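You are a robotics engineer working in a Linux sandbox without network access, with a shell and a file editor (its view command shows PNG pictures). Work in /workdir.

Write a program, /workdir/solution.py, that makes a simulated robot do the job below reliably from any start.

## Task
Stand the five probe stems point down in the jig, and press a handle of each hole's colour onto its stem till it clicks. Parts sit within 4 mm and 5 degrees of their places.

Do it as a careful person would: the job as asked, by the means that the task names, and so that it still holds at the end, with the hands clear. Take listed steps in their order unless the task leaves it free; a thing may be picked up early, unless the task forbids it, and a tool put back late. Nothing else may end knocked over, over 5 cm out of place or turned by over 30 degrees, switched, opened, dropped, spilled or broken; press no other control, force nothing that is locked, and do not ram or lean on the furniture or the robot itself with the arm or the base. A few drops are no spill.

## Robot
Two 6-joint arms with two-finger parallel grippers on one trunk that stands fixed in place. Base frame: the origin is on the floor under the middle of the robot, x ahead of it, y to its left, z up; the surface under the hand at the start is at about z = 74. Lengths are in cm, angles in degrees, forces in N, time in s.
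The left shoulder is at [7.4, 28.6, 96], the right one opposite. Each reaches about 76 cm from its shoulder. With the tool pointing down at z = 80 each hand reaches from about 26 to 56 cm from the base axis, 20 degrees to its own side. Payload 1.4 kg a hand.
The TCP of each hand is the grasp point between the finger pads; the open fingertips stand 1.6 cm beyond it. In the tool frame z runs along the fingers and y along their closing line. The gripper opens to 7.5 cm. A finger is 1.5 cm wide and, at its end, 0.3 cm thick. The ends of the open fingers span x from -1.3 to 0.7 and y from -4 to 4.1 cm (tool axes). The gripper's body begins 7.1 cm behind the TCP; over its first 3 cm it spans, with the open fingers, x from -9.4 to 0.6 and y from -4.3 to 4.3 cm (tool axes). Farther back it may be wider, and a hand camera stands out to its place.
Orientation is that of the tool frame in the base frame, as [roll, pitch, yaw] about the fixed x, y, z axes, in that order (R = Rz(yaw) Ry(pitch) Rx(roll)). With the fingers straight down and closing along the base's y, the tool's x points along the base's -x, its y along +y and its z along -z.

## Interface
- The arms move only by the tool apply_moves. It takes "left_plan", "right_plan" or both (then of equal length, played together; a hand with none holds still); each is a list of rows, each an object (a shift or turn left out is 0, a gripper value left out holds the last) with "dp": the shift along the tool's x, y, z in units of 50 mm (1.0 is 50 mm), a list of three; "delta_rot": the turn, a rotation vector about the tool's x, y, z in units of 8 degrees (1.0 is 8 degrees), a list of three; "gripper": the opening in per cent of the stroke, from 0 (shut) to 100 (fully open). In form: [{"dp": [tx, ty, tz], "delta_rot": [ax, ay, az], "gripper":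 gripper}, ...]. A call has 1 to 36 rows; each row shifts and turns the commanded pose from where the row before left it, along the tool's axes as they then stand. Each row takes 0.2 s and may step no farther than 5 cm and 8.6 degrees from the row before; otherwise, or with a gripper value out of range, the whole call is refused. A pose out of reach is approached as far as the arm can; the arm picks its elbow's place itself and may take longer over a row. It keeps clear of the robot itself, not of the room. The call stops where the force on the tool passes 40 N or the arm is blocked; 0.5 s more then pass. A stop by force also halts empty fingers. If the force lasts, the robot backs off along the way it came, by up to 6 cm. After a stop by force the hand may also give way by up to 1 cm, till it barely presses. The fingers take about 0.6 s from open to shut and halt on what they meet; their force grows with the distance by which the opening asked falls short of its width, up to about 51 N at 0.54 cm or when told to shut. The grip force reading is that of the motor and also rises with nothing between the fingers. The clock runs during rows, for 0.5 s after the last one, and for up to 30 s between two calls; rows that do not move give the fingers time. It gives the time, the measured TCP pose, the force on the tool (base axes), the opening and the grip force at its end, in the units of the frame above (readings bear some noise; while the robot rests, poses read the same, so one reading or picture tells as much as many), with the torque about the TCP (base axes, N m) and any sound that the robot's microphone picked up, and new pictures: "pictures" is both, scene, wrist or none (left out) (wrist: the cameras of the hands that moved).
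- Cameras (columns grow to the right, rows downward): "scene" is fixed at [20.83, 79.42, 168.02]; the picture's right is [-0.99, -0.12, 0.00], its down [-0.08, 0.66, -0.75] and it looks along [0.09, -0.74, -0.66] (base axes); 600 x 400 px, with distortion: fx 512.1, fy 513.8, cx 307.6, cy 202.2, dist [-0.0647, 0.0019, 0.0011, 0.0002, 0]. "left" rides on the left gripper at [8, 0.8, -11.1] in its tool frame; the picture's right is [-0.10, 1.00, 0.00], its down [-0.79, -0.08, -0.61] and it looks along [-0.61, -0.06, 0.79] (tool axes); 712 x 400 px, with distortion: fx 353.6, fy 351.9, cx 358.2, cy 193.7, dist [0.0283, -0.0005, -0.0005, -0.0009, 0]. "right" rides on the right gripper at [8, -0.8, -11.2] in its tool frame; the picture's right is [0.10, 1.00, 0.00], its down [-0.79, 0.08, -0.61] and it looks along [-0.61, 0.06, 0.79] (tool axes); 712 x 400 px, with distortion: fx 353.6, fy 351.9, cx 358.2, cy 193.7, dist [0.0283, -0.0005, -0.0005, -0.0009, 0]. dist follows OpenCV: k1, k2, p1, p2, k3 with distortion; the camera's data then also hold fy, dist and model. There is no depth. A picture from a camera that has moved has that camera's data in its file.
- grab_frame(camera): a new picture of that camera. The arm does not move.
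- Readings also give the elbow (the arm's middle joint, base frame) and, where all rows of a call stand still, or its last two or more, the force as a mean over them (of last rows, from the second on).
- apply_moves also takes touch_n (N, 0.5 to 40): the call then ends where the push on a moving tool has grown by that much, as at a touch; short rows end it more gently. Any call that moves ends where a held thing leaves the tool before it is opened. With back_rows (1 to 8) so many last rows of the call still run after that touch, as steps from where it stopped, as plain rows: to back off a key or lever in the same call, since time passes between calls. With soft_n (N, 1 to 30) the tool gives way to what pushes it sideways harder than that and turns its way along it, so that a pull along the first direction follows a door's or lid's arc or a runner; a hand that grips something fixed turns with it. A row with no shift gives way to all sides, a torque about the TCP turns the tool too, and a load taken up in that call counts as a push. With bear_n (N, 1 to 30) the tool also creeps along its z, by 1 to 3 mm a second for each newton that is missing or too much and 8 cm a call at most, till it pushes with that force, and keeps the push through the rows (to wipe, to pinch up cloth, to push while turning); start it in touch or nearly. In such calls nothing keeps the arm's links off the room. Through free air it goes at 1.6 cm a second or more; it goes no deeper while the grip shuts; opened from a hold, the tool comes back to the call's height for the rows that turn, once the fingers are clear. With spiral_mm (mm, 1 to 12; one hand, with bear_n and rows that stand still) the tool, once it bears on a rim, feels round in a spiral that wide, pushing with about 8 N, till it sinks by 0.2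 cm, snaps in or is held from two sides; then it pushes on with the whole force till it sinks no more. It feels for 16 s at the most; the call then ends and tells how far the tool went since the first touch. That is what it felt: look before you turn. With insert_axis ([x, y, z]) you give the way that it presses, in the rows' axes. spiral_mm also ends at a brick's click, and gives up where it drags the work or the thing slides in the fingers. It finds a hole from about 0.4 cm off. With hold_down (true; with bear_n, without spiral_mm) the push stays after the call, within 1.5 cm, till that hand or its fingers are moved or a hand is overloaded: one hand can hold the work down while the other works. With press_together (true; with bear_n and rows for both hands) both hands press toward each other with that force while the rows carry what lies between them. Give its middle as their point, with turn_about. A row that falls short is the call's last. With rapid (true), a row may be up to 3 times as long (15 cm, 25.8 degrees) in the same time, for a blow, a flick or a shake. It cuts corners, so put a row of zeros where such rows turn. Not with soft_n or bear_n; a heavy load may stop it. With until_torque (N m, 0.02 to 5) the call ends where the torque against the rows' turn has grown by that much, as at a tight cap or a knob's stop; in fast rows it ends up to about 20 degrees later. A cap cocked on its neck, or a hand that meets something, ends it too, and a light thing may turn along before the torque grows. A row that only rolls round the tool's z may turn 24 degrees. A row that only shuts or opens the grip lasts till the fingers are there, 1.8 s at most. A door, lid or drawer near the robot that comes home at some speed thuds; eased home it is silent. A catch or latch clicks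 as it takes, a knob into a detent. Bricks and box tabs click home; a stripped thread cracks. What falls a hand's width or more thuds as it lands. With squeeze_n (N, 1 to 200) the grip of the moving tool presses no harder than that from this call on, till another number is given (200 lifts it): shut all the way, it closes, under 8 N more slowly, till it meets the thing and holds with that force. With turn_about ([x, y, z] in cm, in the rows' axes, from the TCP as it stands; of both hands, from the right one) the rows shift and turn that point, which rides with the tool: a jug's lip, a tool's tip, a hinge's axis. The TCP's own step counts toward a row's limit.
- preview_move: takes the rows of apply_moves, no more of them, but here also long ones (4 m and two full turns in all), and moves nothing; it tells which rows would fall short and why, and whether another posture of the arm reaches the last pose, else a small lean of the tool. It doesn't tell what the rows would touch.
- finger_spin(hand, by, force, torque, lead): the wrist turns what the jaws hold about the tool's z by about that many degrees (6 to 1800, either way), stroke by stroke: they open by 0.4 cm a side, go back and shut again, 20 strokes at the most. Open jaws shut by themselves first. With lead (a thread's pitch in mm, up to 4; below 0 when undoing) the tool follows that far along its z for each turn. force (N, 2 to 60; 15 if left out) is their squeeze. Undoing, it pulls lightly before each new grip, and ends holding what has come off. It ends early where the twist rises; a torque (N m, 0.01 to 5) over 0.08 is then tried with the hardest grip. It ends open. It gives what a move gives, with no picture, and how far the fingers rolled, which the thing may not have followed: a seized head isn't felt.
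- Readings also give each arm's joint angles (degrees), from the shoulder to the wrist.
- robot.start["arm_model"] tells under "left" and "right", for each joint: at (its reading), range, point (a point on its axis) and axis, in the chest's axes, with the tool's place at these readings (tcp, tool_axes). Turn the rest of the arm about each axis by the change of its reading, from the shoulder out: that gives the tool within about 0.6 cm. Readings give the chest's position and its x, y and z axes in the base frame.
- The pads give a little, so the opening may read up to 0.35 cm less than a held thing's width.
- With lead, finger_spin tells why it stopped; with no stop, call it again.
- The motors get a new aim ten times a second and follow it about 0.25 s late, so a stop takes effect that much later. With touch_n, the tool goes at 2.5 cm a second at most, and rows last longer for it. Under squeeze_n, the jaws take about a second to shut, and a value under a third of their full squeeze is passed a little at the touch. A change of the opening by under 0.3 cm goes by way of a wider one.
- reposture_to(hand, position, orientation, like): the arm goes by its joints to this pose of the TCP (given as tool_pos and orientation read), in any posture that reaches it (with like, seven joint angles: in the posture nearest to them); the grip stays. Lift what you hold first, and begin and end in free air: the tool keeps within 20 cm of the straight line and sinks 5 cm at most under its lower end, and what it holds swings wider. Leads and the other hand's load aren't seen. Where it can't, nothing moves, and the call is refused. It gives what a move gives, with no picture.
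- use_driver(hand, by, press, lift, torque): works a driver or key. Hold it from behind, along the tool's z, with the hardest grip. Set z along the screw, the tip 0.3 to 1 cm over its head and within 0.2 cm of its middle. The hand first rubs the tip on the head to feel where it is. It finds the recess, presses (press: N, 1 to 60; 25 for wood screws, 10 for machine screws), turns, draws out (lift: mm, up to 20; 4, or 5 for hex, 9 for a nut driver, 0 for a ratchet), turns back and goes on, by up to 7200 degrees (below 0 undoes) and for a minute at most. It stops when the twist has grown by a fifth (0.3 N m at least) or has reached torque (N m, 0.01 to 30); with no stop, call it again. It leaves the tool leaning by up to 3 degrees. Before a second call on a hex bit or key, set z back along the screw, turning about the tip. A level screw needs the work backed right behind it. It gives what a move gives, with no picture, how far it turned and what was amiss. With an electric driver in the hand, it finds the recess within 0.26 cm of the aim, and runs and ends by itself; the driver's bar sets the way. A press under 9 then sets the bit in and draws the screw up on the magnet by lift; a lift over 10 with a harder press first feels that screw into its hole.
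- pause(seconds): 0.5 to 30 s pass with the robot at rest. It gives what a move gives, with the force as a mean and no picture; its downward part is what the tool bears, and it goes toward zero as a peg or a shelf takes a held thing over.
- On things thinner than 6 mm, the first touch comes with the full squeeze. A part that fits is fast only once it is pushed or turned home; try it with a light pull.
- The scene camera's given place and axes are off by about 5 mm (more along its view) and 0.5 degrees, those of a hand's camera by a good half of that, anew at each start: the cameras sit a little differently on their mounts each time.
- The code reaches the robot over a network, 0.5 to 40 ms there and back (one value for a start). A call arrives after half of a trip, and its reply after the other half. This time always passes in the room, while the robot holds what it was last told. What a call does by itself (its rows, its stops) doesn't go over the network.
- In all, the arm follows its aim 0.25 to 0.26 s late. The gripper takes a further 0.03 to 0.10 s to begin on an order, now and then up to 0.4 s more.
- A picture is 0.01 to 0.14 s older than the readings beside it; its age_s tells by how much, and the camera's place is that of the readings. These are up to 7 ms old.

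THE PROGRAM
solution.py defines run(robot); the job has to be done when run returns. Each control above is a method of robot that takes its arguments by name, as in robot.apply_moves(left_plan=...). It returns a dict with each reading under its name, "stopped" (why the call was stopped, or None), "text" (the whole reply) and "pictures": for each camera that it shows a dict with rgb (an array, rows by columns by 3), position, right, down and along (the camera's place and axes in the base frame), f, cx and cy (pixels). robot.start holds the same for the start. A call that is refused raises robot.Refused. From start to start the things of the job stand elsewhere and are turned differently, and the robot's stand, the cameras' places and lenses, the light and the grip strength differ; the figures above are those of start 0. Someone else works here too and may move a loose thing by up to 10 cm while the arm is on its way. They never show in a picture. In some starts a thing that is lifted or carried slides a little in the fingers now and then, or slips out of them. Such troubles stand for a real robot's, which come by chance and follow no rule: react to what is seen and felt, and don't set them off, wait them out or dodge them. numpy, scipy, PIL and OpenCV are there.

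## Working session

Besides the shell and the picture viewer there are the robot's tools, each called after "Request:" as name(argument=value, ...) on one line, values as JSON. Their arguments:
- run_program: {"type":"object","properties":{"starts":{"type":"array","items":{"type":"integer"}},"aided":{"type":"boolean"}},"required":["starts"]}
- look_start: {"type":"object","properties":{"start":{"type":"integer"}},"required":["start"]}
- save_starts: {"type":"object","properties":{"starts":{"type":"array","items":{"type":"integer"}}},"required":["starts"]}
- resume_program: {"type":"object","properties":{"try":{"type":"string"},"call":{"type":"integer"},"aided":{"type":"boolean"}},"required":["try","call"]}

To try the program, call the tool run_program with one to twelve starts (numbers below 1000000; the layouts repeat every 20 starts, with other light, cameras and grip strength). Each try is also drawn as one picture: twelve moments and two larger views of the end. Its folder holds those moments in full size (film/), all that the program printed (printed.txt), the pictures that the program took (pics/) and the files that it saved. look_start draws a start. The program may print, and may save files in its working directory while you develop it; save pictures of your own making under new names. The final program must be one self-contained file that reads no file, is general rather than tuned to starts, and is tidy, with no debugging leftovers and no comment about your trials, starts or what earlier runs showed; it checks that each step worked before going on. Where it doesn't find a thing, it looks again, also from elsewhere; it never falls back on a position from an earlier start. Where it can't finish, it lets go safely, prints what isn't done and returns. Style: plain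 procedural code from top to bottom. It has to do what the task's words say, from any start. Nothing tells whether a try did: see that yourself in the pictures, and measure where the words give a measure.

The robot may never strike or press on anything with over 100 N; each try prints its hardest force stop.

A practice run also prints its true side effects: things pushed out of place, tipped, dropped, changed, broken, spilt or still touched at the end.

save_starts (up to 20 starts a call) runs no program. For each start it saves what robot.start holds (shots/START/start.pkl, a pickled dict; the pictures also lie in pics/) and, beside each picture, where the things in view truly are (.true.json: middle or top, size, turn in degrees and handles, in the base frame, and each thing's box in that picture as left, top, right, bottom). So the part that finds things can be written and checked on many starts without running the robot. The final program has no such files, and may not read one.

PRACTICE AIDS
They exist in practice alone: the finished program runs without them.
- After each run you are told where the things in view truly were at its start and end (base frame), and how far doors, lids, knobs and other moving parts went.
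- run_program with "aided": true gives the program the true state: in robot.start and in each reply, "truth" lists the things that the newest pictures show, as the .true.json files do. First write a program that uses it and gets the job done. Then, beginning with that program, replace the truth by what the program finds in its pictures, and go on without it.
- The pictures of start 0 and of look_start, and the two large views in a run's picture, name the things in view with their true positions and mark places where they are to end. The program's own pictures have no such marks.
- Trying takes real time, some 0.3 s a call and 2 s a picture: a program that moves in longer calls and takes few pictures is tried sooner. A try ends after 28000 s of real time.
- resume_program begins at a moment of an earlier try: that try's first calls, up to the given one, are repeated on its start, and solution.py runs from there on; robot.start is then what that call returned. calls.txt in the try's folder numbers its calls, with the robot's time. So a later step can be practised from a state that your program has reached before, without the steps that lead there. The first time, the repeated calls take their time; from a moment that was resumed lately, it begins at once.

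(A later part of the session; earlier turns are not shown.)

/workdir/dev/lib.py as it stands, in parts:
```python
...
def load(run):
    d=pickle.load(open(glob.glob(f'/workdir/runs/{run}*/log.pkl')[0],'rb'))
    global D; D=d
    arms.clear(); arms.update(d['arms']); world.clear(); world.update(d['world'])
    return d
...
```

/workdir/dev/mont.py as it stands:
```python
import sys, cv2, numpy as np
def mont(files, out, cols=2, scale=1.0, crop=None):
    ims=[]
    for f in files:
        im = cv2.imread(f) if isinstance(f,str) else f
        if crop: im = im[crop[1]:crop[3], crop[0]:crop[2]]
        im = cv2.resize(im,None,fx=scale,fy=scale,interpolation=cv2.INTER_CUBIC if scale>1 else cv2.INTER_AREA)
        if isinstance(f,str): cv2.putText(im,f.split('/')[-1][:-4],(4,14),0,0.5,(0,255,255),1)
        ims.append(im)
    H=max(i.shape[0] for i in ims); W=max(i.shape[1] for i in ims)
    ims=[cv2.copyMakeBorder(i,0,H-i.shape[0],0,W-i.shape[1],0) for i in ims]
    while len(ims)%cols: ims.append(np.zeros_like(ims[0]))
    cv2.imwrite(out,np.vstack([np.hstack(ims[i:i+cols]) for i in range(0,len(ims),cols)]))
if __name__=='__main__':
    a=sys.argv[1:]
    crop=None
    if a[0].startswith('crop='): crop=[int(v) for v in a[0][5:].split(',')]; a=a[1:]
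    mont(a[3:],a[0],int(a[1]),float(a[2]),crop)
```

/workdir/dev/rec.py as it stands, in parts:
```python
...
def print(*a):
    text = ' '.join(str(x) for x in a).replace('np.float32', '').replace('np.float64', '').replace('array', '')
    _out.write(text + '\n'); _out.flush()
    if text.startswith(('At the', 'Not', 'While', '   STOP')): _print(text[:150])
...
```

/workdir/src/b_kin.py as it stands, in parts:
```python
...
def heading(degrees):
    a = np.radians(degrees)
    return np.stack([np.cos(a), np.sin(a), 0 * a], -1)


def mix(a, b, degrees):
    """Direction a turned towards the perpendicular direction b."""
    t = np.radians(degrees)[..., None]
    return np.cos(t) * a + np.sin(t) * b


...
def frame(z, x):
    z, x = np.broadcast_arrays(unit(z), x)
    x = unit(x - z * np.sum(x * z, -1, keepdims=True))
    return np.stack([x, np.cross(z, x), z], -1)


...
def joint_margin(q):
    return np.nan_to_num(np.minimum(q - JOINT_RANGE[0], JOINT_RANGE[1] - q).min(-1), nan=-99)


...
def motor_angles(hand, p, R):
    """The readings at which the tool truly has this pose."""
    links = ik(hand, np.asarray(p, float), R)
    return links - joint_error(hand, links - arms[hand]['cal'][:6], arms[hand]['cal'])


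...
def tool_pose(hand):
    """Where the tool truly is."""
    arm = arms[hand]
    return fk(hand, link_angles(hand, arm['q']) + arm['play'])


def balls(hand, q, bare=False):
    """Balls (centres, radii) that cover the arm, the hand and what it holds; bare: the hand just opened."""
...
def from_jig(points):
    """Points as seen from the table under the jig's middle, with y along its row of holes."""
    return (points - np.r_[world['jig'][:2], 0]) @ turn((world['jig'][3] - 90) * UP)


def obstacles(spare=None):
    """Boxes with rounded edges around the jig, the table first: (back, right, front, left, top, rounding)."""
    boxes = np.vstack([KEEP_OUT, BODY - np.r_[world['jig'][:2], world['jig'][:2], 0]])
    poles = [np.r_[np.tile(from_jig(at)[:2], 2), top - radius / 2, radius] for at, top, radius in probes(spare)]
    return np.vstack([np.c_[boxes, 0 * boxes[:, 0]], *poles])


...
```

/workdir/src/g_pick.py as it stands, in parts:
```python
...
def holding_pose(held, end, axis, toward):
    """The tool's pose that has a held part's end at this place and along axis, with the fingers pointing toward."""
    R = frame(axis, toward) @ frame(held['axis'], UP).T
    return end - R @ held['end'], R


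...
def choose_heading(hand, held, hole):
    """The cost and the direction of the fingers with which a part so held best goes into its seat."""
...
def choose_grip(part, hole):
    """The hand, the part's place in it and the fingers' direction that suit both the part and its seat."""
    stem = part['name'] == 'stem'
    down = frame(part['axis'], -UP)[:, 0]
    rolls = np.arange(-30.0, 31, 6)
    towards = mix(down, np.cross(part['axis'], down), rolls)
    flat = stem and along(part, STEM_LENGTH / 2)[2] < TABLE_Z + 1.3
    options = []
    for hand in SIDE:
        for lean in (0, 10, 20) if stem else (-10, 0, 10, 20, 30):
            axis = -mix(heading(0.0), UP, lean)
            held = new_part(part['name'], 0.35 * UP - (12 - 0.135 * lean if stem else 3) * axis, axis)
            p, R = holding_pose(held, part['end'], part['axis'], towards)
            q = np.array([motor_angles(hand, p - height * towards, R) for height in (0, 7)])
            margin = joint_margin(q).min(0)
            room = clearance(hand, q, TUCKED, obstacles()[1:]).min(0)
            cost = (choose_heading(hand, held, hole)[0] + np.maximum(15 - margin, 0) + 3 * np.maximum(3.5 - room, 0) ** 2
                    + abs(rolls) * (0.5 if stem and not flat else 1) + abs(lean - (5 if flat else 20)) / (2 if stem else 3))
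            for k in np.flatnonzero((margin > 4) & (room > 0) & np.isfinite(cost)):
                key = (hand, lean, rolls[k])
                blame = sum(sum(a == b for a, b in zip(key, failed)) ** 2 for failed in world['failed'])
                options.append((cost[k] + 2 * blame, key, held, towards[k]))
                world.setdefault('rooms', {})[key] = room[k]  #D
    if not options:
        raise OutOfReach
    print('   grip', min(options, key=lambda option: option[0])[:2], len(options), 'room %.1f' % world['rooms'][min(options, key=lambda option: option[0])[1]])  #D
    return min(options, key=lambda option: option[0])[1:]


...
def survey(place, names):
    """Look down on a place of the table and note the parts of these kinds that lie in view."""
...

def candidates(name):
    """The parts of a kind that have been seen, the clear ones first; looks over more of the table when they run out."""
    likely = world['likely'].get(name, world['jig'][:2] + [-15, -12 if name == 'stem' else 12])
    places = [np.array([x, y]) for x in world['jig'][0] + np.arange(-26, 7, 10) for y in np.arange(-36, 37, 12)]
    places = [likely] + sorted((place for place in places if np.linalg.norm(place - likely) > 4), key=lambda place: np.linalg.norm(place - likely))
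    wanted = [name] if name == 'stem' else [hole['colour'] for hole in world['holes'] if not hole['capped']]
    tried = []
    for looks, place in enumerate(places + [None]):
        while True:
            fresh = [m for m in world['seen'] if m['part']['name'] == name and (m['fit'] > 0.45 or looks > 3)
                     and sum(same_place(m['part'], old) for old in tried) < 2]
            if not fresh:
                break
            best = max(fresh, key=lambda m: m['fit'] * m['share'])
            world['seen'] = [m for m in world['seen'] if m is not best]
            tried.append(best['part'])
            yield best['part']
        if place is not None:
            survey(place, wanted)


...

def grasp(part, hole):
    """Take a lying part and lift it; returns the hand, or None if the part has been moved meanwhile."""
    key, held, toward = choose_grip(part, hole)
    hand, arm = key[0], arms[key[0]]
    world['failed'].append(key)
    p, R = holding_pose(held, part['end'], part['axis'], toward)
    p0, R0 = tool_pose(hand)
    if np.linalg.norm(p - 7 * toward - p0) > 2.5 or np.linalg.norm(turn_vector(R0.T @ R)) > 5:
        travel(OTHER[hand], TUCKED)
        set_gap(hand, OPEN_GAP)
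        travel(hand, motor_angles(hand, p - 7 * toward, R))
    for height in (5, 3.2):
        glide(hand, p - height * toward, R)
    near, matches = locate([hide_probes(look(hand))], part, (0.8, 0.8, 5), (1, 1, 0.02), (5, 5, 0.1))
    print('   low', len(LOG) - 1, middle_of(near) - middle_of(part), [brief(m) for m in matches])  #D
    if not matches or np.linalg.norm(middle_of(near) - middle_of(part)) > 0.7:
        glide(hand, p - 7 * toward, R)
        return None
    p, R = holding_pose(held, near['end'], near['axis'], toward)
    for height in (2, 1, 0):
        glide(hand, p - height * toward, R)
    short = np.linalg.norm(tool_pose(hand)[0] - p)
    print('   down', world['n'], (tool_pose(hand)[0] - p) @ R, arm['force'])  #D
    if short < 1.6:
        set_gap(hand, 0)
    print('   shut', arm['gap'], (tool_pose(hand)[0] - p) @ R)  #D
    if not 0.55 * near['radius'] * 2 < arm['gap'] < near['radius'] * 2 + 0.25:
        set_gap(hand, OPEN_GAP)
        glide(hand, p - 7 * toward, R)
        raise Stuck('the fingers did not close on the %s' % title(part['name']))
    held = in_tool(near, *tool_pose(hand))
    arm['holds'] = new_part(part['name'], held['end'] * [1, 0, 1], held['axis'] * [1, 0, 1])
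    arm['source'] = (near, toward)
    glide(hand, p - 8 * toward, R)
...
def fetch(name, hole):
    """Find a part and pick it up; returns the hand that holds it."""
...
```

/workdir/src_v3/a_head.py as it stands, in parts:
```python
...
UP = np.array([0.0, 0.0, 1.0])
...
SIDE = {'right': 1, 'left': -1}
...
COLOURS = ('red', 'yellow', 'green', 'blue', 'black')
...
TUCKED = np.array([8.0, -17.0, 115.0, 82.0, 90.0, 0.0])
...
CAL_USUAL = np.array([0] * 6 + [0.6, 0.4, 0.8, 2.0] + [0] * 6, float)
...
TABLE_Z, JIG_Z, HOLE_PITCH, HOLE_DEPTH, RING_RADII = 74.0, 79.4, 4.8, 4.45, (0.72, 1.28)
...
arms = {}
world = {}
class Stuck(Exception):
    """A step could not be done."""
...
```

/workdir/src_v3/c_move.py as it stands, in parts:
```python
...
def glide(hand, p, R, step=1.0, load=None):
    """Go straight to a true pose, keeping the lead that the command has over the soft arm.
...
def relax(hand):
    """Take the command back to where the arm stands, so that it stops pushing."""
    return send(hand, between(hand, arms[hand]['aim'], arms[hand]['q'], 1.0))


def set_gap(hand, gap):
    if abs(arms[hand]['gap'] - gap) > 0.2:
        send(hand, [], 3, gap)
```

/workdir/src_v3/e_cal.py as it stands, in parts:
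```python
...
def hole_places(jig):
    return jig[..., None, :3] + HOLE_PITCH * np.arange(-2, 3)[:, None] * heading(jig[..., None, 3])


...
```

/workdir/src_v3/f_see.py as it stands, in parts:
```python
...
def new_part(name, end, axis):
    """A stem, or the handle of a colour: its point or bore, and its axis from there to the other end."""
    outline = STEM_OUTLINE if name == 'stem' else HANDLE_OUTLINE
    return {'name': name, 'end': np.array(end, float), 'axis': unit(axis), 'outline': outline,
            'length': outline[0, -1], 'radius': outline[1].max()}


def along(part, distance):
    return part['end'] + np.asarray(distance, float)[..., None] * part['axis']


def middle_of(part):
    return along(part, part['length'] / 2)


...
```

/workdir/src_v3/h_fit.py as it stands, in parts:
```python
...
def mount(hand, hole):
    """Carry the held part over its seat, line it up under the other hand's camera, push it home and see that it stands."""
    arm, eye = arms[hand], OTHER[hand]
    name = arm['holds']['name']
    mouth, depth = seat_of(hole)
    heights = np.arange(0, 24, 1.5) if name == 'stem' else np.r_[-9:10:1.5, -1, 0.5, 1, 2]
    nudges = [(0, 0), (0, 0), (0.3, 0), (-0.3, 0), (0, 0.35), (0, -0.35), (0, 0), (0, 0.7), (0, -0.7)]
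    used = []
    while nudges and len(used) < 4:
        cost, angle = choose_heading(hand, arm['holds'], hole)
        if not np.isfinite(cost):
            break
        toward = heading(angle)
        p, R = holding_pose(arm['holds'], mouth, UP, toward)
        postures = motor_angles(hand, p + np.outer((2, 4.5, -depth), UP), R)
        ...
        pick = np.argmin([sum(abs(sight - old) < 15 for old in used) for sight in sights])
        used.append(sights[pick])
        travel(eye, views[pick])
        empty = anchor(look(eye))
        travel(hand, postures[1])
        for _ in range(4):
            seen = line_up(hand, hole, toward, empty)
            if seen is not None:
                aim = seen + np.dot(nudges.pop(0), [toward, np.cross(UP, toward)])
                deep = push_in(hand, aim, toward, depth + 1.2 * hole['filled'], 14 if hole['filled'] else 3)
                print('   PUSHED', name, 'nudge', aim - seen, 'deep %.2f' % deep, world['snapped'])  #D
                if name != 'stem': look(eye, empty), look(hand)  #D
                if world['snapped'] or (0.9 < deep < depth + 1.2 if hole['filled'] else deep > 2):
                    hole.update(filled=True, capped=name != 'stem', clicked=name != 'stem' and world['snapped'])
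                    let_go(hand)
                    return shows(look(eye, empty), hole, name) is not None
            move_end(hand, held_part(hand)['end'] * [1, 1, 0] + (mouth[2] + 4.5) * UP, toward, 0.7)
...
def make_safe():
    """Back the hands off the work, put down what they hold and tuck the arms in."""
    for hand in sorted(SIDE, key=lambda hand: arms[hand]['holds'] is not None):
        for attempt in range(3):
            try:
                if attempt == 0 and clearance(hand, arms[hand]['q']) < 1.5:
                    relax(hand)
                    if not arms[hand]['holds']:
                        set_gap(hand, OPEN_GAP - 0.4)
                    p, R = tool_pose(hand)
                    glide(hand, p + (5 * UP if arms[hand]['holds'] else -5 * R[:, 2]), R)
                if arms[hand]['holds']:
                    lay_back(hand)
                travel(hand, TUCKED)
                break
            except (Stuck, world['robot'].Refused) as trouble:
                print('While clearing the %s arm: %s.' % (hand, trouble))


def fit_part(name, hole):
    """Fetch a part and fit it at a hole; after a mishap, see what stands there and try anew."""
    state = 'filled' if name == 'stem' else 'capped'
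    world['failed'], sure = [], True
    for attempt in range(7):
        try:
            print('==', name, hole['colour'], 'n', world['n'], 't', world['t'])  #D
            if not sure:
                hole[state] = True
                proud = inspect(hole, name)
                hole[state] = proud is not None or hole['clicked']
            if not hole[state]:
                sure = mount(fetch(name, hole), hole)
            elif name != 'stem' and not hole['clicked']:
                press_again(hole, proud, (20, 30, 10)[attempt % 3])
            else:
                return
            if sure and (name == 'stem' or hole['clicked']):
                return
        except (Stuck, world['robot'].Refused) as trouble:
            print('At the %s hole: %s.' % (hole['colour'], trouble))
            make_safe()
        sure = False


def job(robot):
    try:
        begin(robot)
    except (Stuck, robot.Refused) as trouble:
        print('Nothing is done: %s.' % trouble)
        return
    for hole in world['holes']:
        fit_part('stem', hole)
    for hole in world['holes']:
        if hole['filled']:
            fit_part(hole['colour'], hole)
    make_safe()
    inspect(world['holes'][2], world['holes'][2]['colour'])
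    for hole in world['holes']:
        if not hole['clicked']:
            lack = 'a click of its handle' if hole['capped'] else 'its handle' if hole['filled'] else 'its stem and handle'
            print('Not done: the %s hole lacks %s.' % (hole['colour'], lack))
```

```bash
cd /workdir && cat > dev/t20.py <<'E'
from lib import *
load('024_start1')
L=pickle.load(open('lay.pkl','rb'))
for a in arms.values(): a.update(cal=CAL_USUAL.copy(),holds=None,gap=3.0,q=TUCKED,aim=TUCKED)
for k in map(int,sys.argv[1:]):
    l=L[k]
    off={'red':(22.7,-24.95),'blue':(14.1,-24.95),'yellow':(18.4,-28.95),'green':(9.8,-28.95)}
    jig=[np.array(t['centre'][:2])+off[t['name'].split()[0]] for t in l['things'] if 'plug' in t['name']][0]
    world['jig']=np.r_[jig,JIG_Z,90]
    world['holes']=[dict(colour=c,at=at,filled=True,capped=False) for c,at in zip(('black','blue','green','yellow','red'),hole_places(world['jig']))]
    t=[t for t in l['things'] if t['name']=='green handle'][0]
    ax=heading(np.float64(t['yaw'])); ax=ax*np.sign(ax[1]); part=new_part('green',t['centre'],ax); part['end']=along(part,-3.3)
    print(k,jig,middle_of(part)[:2]-jig,t['yaw'])
    hole=world['holes'][2]
    down=frame(part['axis'],-UP)[:,0]; rolls=np.arange(-30.,13,6); towards=mix(down,np.cross(part['axis'],down),rolls)
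    for hand in SIDE:
        for lean in (-20,-10,0,10,20,30):
            axis=-mix(heading(0.0),UP,lean); held=new_part('green',0.35*UP-3*axis,axis)
            p,R=holding_pose(held,part['end'],part['axis'],towards)
            q=motor_angles(hand,p,R); out=[]
            for qq in q:
                if joint_margin(qq)<4: out.append('    --    '); continue
                c,r=balls(hand,qq,True); boxes=obstacles()[1:]; cc=from_jig(c)[:,None]
                o=np.maximum(np.maximum(np.c_[boxes[:,:2],0*boxes[:,0]]-cc,cc-boxes[:,2:5]),0)
                room=np.linalg.norm(o,axis=-1)-boxes[:,5]-r[:,None]; i,j=np.unravel_index(np.argmin(room),room.shape)
                out.append('%4.1f b%2d/%2d'%(room.min(),i,j))
            print('  ',hand[0],'%3d'%lean,'c%4.0f'%choose_heading(hand,held,hole)[0],' '.join(out))
E
cd dev; python3 t20.py 4 5 8 17 18
```

```text
4 [52.9  -5.05] [-7.3  13.55] 81.0
   r -20 c inf  3.1 b 7/ 0  3.0 b 7/ 0  3.0 b 7/ 0  2.7 b10/ 0  2.2 b10/ 0  1.8 b10/ 0     --         --    
   r -10 c inf  3.0 b 7/ 0  3.0 b 7/ 0  2.9 b 7/ 0  2.7 b10/ 0     --         --         --         --    
   r   0 c   0  1.7 b15/ 1     --         --         --         --         --         --         --    
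   r  10 c   0     --         --         --         --         --         --         --         --    
   r  20 c   0     --         --         --         --         --         --         --         --    
   r  30 c   0     --         --         --         --         --         --         --         --    
   l -20 c inf     --         --         --         --         --     -0.3 b33/11 -2.0 b33/11 -3.4 b33/11
   l -10 c   5  3.0 b 7/ 0  3.0 b 7/ 0  3.0 b 7/ 0  2.7 b10/ 0  1.9 b33/11  0.3 b33/11 -1.0 b33/11 -1.4 b33/11
   l   0 c   0  1.7 b15/ 1  1.3 b15/ 1  1.1 b15/ 1  1.1 b15/ 1  1.1 b15/ 1  1.1 b15/ 1  1.1 b15/ 1  1.0 b10/ 0
   l  10 c   0 -0.3 b15/ 1 -0.9 b15/ 1 -0.9 b15/ 1 -0.9 b15/ 1 -0.8 b15/ 1 -0.7 b15/ 1 -0.6 b15/ 1 -0.5 b15/ 1
   l  20 c   0 -1.6 b15/ 1 -1.8 b15/ 1 -1.8 b15/ 1 -1.8 b15/ 1 -1.8 b15/ 1 -1.7 b15/ 1 -1.7 b15/ 1 -1.6 b15/ 1
   l  30 c   0 -1.8 b15/ 1 -2.1 b13/ 1 -2.2 b13/ 1 -2.2 b13/ 1 -2.1 b13/ 1 -2.0 b13/ 1 -2.0 b13/ 1 -1.9 b13/ 1
5 [47.9  -0.05] [-7.5   7.55] 78.0
   r -20 c inf  3.1 b 7/ 0  3.1 b 7/ 0  3.0 b 7/ 0  3.0 b 8/ 0  2.5 b10/ 0  1.0 b33/11 -0.8 b33/11 -2.0 b33/11
   r -10 c inf  3.1 b 7/ 0  3.0 b 7/ 0  3.0 b 7/ 0  2.9 b11/ 0  2.3 b11/ 0  0.8 b33/11 -1.0 b33/11     --    
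   r   0 c   0  3.1 b 7/ 0  3.0 b 7/ 0  2.9 b11/ 0  2.3 b11/ 0     --         --         --         --    
   r  10 c   0     --         --         --         --         --         --         --         --    
   r  20 c   0     --         --         --         --         --         --         --         --    
   r  30 c   0     --         --         --         --         --         --         --         --    
   l -20 c inf     --         --         --         --         --         --     -0.8 b33/10 -1.6 b33/10
   l -10 c inf  3.1 b 7/ 0  3.0 b 7/ 0  3.0 b 7/ 0  2.9 b11/ 0  1.5 b33/10 -0.3 b33/10 -2.0 b33/10 -3.2 b33/10
   l   0 c   0  3.1 b 7/ 0  3.0 b 7/ 0  2.9 b11/ 0  2.2 b33/11  0.4 b33/11 -1.4 b33/11 -3.0 b33/11 -3.0 b33/11
   l  10 c   0  3.1 b 7/ 0  2.8 b11/ 0  2.3 b11/ 0  1.8 b11/ 0  0.9 b33/11 -0.5 b33/11 -1.3 b33/11 -1.3 b33/11
   l  20 c   0  2.6 b11/ 0  2.2 b11/ 0  1.8 b11/ 0  1.5 b11/ 0  1.1 b11/ 0  0.8 b11/ 0  0.5 b11/ 0 -0.0 b23/11
   l  30 c   0  2.0 b11/ 0  1.8 b11/ 0  1.5 b11/ 0  1.2 b11/ 0  0.9 b11/ 0  0.7 b11/ 0  0.3 b12/ 0 -0.3 b12/ 0
8 [52.9   4.95] [-8.7  15.05] 81.0
   r -20 c inf     --         --         --         --         --         --         --         --    
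   r -10 c   5     --         --         --         --         --         --         --         --    
   r   0 c   0     --         --         --         --         --         --         --         --    
   r  10 c   0     --         --         --         --         --         --         --         --    
   r  20 c   0     --         --         --         --         --         --         --         --    
   r  30 c   0     --         --         --         --         --         --         --         --    
   l -20 c inf  4.9 b 7/ 0  4.9 b 7/ 0  4.8 b15/ 1  4.3 b10/ 0  2.9 b33/11  1.1 b33/11 -0.5 b33/11 -1.9 b33/11
   l -10 c inf  4.0 b15/ 1  3.4 b15/ 1  2.8 b15/ 1  2.4 b15/ 1  2.2 b15/ 1  2.1 b15/ 1  1.7 b33/11  1.0 b33/11
   l   0 c   0  2.4 b15/ 1  1.6 b15/ 1  1.0 b15/ 1  0.4 b15/ 1  0.2 b15/ 1 -0.0 b15/ 1 -0.2 b15/ 1 -0.4 b15/ 1
   l  10 c   0  1.0 b15/ 1  0.2 b15/ 1 -0.6 b15/ 1 -1.3 b15/ 1 -1.6 b15/ 1 -1.8 b15/ 1 -1.8 b15/ 1 -1.8 b15/ 1
   l  20 c   0 -0.2 b15/ 1 -0.8 b15/ 1 -1.4 b15/ 1 -1.8 b15/ 1 -1.8 b15/ 1 -2.2 b13/ 1 -2.2 b13/ 1 -2.2 b13/ 1
   l  30 c   0 -1.3 b15/ 1 -1.7 b15/ 1 -1.8 b15/ 1 -1.8 b15/ 1 -2.0 b13/ 1 -2.2 b13/ 1 -2.2 b13/ 1 -2.2 b13/ 1
17 [ 52.9  -15.05] [-7.1  13.05] 80.0
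   r -20 c inf  2.7 b 7/ 0  2.7 b 7/ 0  2.7 b 7/ 0  2.6 b10/ 0  2.1 b10/ 0  1.4 b33/11 -0.0 b33/11 -0.9 b33/11
   r -10 c inf  2.7 b 7/ 0  2.7 b 7/ 0  2.6 b 7/ 0  2.5 b10/ 0  2.0 b10/ 0  1.5 b10/ 0  1.0 b10/ 0  0.5 b23/11
   r   0 c   0  1.7 b15/ 1  1.5 b15/ 1  1.5 b15/ 1  1.6 b15/ 1  1.6 b15/ 1  1.4 b10/ 0     --         --    
   r  10 c   0 -0.3 b15/ 1 -0.5 b15/ 1 -0.4 b15/ 1 -0.3 b15/ 1     --         --         --         --    
   r  20 c   0 -1.7 b15/ 1     --         --         --         --         --         --         --    
   r  30 c   0     --         --         --         --         --         --         --         --    
   l -20 c  10     --         --         --         --         --         --         --         --    
   l -10 c   0     --         --         --         --         --         --         --         --    
   l   0 c   0     --         --         --         --         --         --      0.7 b33/11     --    
   l  10 c   0 -0.4 b15/ 1 -0.5 b15/ 1 -0.4 b15/ 1 -0.3 b15/ 1 -0.2 b15/ 1 -0.1 b15/ 1  0.0 b15/ 1  0.1 b 6/ 1
   l  20 c   0 -1.7 b15/ 1 -1.6 b15/ 1 -1.5 b15/ 1 -1.4 b15/ 1 -1.3 b15/ 1 -1.2 b15/ 1 -1.1 b15/ 1 -1.0 b15/ 1
   l  30 c   3 -1.8 b13/ 1 -1.8 b13/ 1 -1.8 b15/ 1 -1.8 b15/ 1 -1.8 b15/ 1 -1.8 b15/ 1 -1.8 b15/ 1 -1.8 b15/ 1
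18 [52.9   4.95] [-7.4  10.25] 98.0
   r -20 c inf  3.0 b 7/ 0  3.0 b 7/ 0  2.9 b 7/ 0     --         --         --         --         --    
   r -10 c   5  3.0 b 7/ 0  2.9 b 7/ 0     --         --         --         --         --         --    
   r   0 c   0     --         --         --         --         --         --         --         --    
   r  10 c   0     --         --         --         --         --         --         --         --    
   r  20 c   0     --         --         --         --         --         --         --         --    
   r  30 c   0     --         --         --         --         --         --         --         --    
   l -20 c inf     --         --         --         --         --         --         --         --    
   l -10 c inf     --         --         --         --         --         --         --         --    
   l   0 c   0     --         --         --         --         --      1.0 b33/11  0.2 b33/11  0.1 b33/11
   l  10 c   0  2.9 b 7/ 0  2.9 b 7/ 0  2.8 b15/ 1  2.3 b15/ 1  1.9 b15/ 1  1.7 b15/ 1  1.4 b10/ 0  1.0 b10/ 0
   l  20 c   0  2.7 b15/ 1  2.1 b15/ 1  1.6 b15/ 1  1.2 b15/ 1  0.9 b15/ 1  0.6 b15/ 1  0.5 b15/ 1  0.4 b15/ 1
   l  30 c   0  1.5 b15/ 1  1.1 b15/ 1  0.7 b15/ 1  0.4 b15/ 1  0.1 b15/ 1 -0.1 b15/ 1 -0.2 b15/ 1 -0.2 b15/ 1
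```

```bash
cd /workdir && python3 - <<'E'
def sub(f,a,b):
    s=open(f).read(); assert s.count(a)==1,(f,a,s.count(a)); open(f,'w').write(s.replace(a,b))
sub('src/g_pick.py',"else (-10, 0, 10, 20, 30):","else (-10, -5, 0, 10, 20, 30):")
sub('src/g_pick.py',"""def grasp(part, hole):""","""def approach(hand, p, R, toward, distances):
    \"\"\"Near a pose along the fingers' direction in stages; back off if the hand is held up on the way.\"\"\"
    for distance in distances:
        glide(hand, p - distance * toward, R)
        if np.linalg.norm(p - distance * toward - tool_pose(hand)[0]) > 1.3:
            relax(hand)
            glide(hand, p - 7 * toward, R)
            raise Stuck('the %s hand is held up' % hand)


def grasp(part, hole):""")
sub('src/g_pick.py',"""    for height in (5, 3.2):
        glide(hand, p - height * toward, R)
""","""    approach(hand, p, R, toward, (5, 3.2))
""")
sub('src/g_pick.py',"""    for height in (2, 1, 0):
        glide(hand, p - height * toward, R)
    short = np.linalg.norm(tool_pose(hand)[0] - p)
""","""    approach(hand, p, R, toward, (2, 1, 0))
""")
sub('src/g_pick.py',"""    if short < 1.6:
        set_gap(hand, 0)
""","""    set_gap(hand, 0)
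""")
# flat parts: aim so that the fingertips just reach the table
sub('src/g_pick.py',"""            held = new_part(part['name'], 0.35 * UP - (12""","""            held = new_part(part['name'], (1.2 if flat else 0.35) * UP - (12""")
sub('src/g_pick.py',"""def candidates(name):
    \"\"\"The parts of a kind that have been seen, the clear ones first; looks over more of the table when they run out.\"\"\"
    likely = world['likely'].get(name, world['jig'][:2] + [-15, -12 if name == 'stem' else 12])
""","""def likely_place(name):
    return world['likely'].get(name, world['jig'][:2] + [-14, -12 if name == 'stem' else 10])


def nearest_first():
    \"\"\"The holes, in the order of their handles' distance from the jig: the near ones need the most room.\"\"\"
    survey(likely_place('red'), COLOURS)
    ahead = {m['part']['name']: middle_of(m['part'])[0] for m in sorted(world['seen'], key=lambda m: m['fit'])}
    return sorted(world['holes'], key=lambda hole: -ahead.get(hole['colour'], np.inf))


def candidates(name):
    \"\"\"The parts of a kind that have been seen, the clear ones first; looks over more of the table when they run out.\"\"\"
    likely = likely_place(name)
""")
sub('src/h_fit.py',"""    for hole in world['holes']:
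        if hole['filled']:
            fit_part(hole['colour'], hole)""","""    for hole in nearest_first():
        if hole['filled']:
            fit_part(hole['colour'], hole)""")
sub('src/h_fit.py',"nudges = [(0, 0), (0, 0), (0.3, 0), (-0.3, 0), (0, 0.35), (0, -0.35), (0, 0), (0, 0.7), (0, -0.7)]",
"""nudges = [(0, 0), (0.45, 0), (-0.45, 0), (0, 0), (0, 0.35), (0, -0.35), (0.85, 0), (-0.85, 0)]
    if hole['filled']:
        nudges = [(0, 0), (0, 0), (0, 0.3), (0, -0.3), (0.3, 0), (-0.3, 0), (0, 0), (0.5, 0), (-0.5, 0)]""")
sub('src/h_fit.py',"[toward, np.cross(UP, toward)])","heading(used[-1] + np.array([0, 90])))")
sub('src/h_fit.py',"""            if not hole[state]:
                sure = mount(fetch(name, hole), hole)
""","""            if not hole[state]:
                sure = True
                hand = fetch(name, hole)
                sure = False
                sure = mount(hand, hole)
""")
sub('src/h_fit.py',"""                return
        except (Stuck, world['robot'].Refused) as trouble:
            print('At the %s hole: %s.' % (hole['colour'], trouble))
            make_safe()
        sure = False
""","""                return
            sure = False
        except (Stuck, world['robot'].Refused) as trouble:
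            print('At the %s hole: %s.' % (hole['colour'], trouble))
            make_safe()
""")
E
./build.sh dev/full.py
```

```text
(no output)
```

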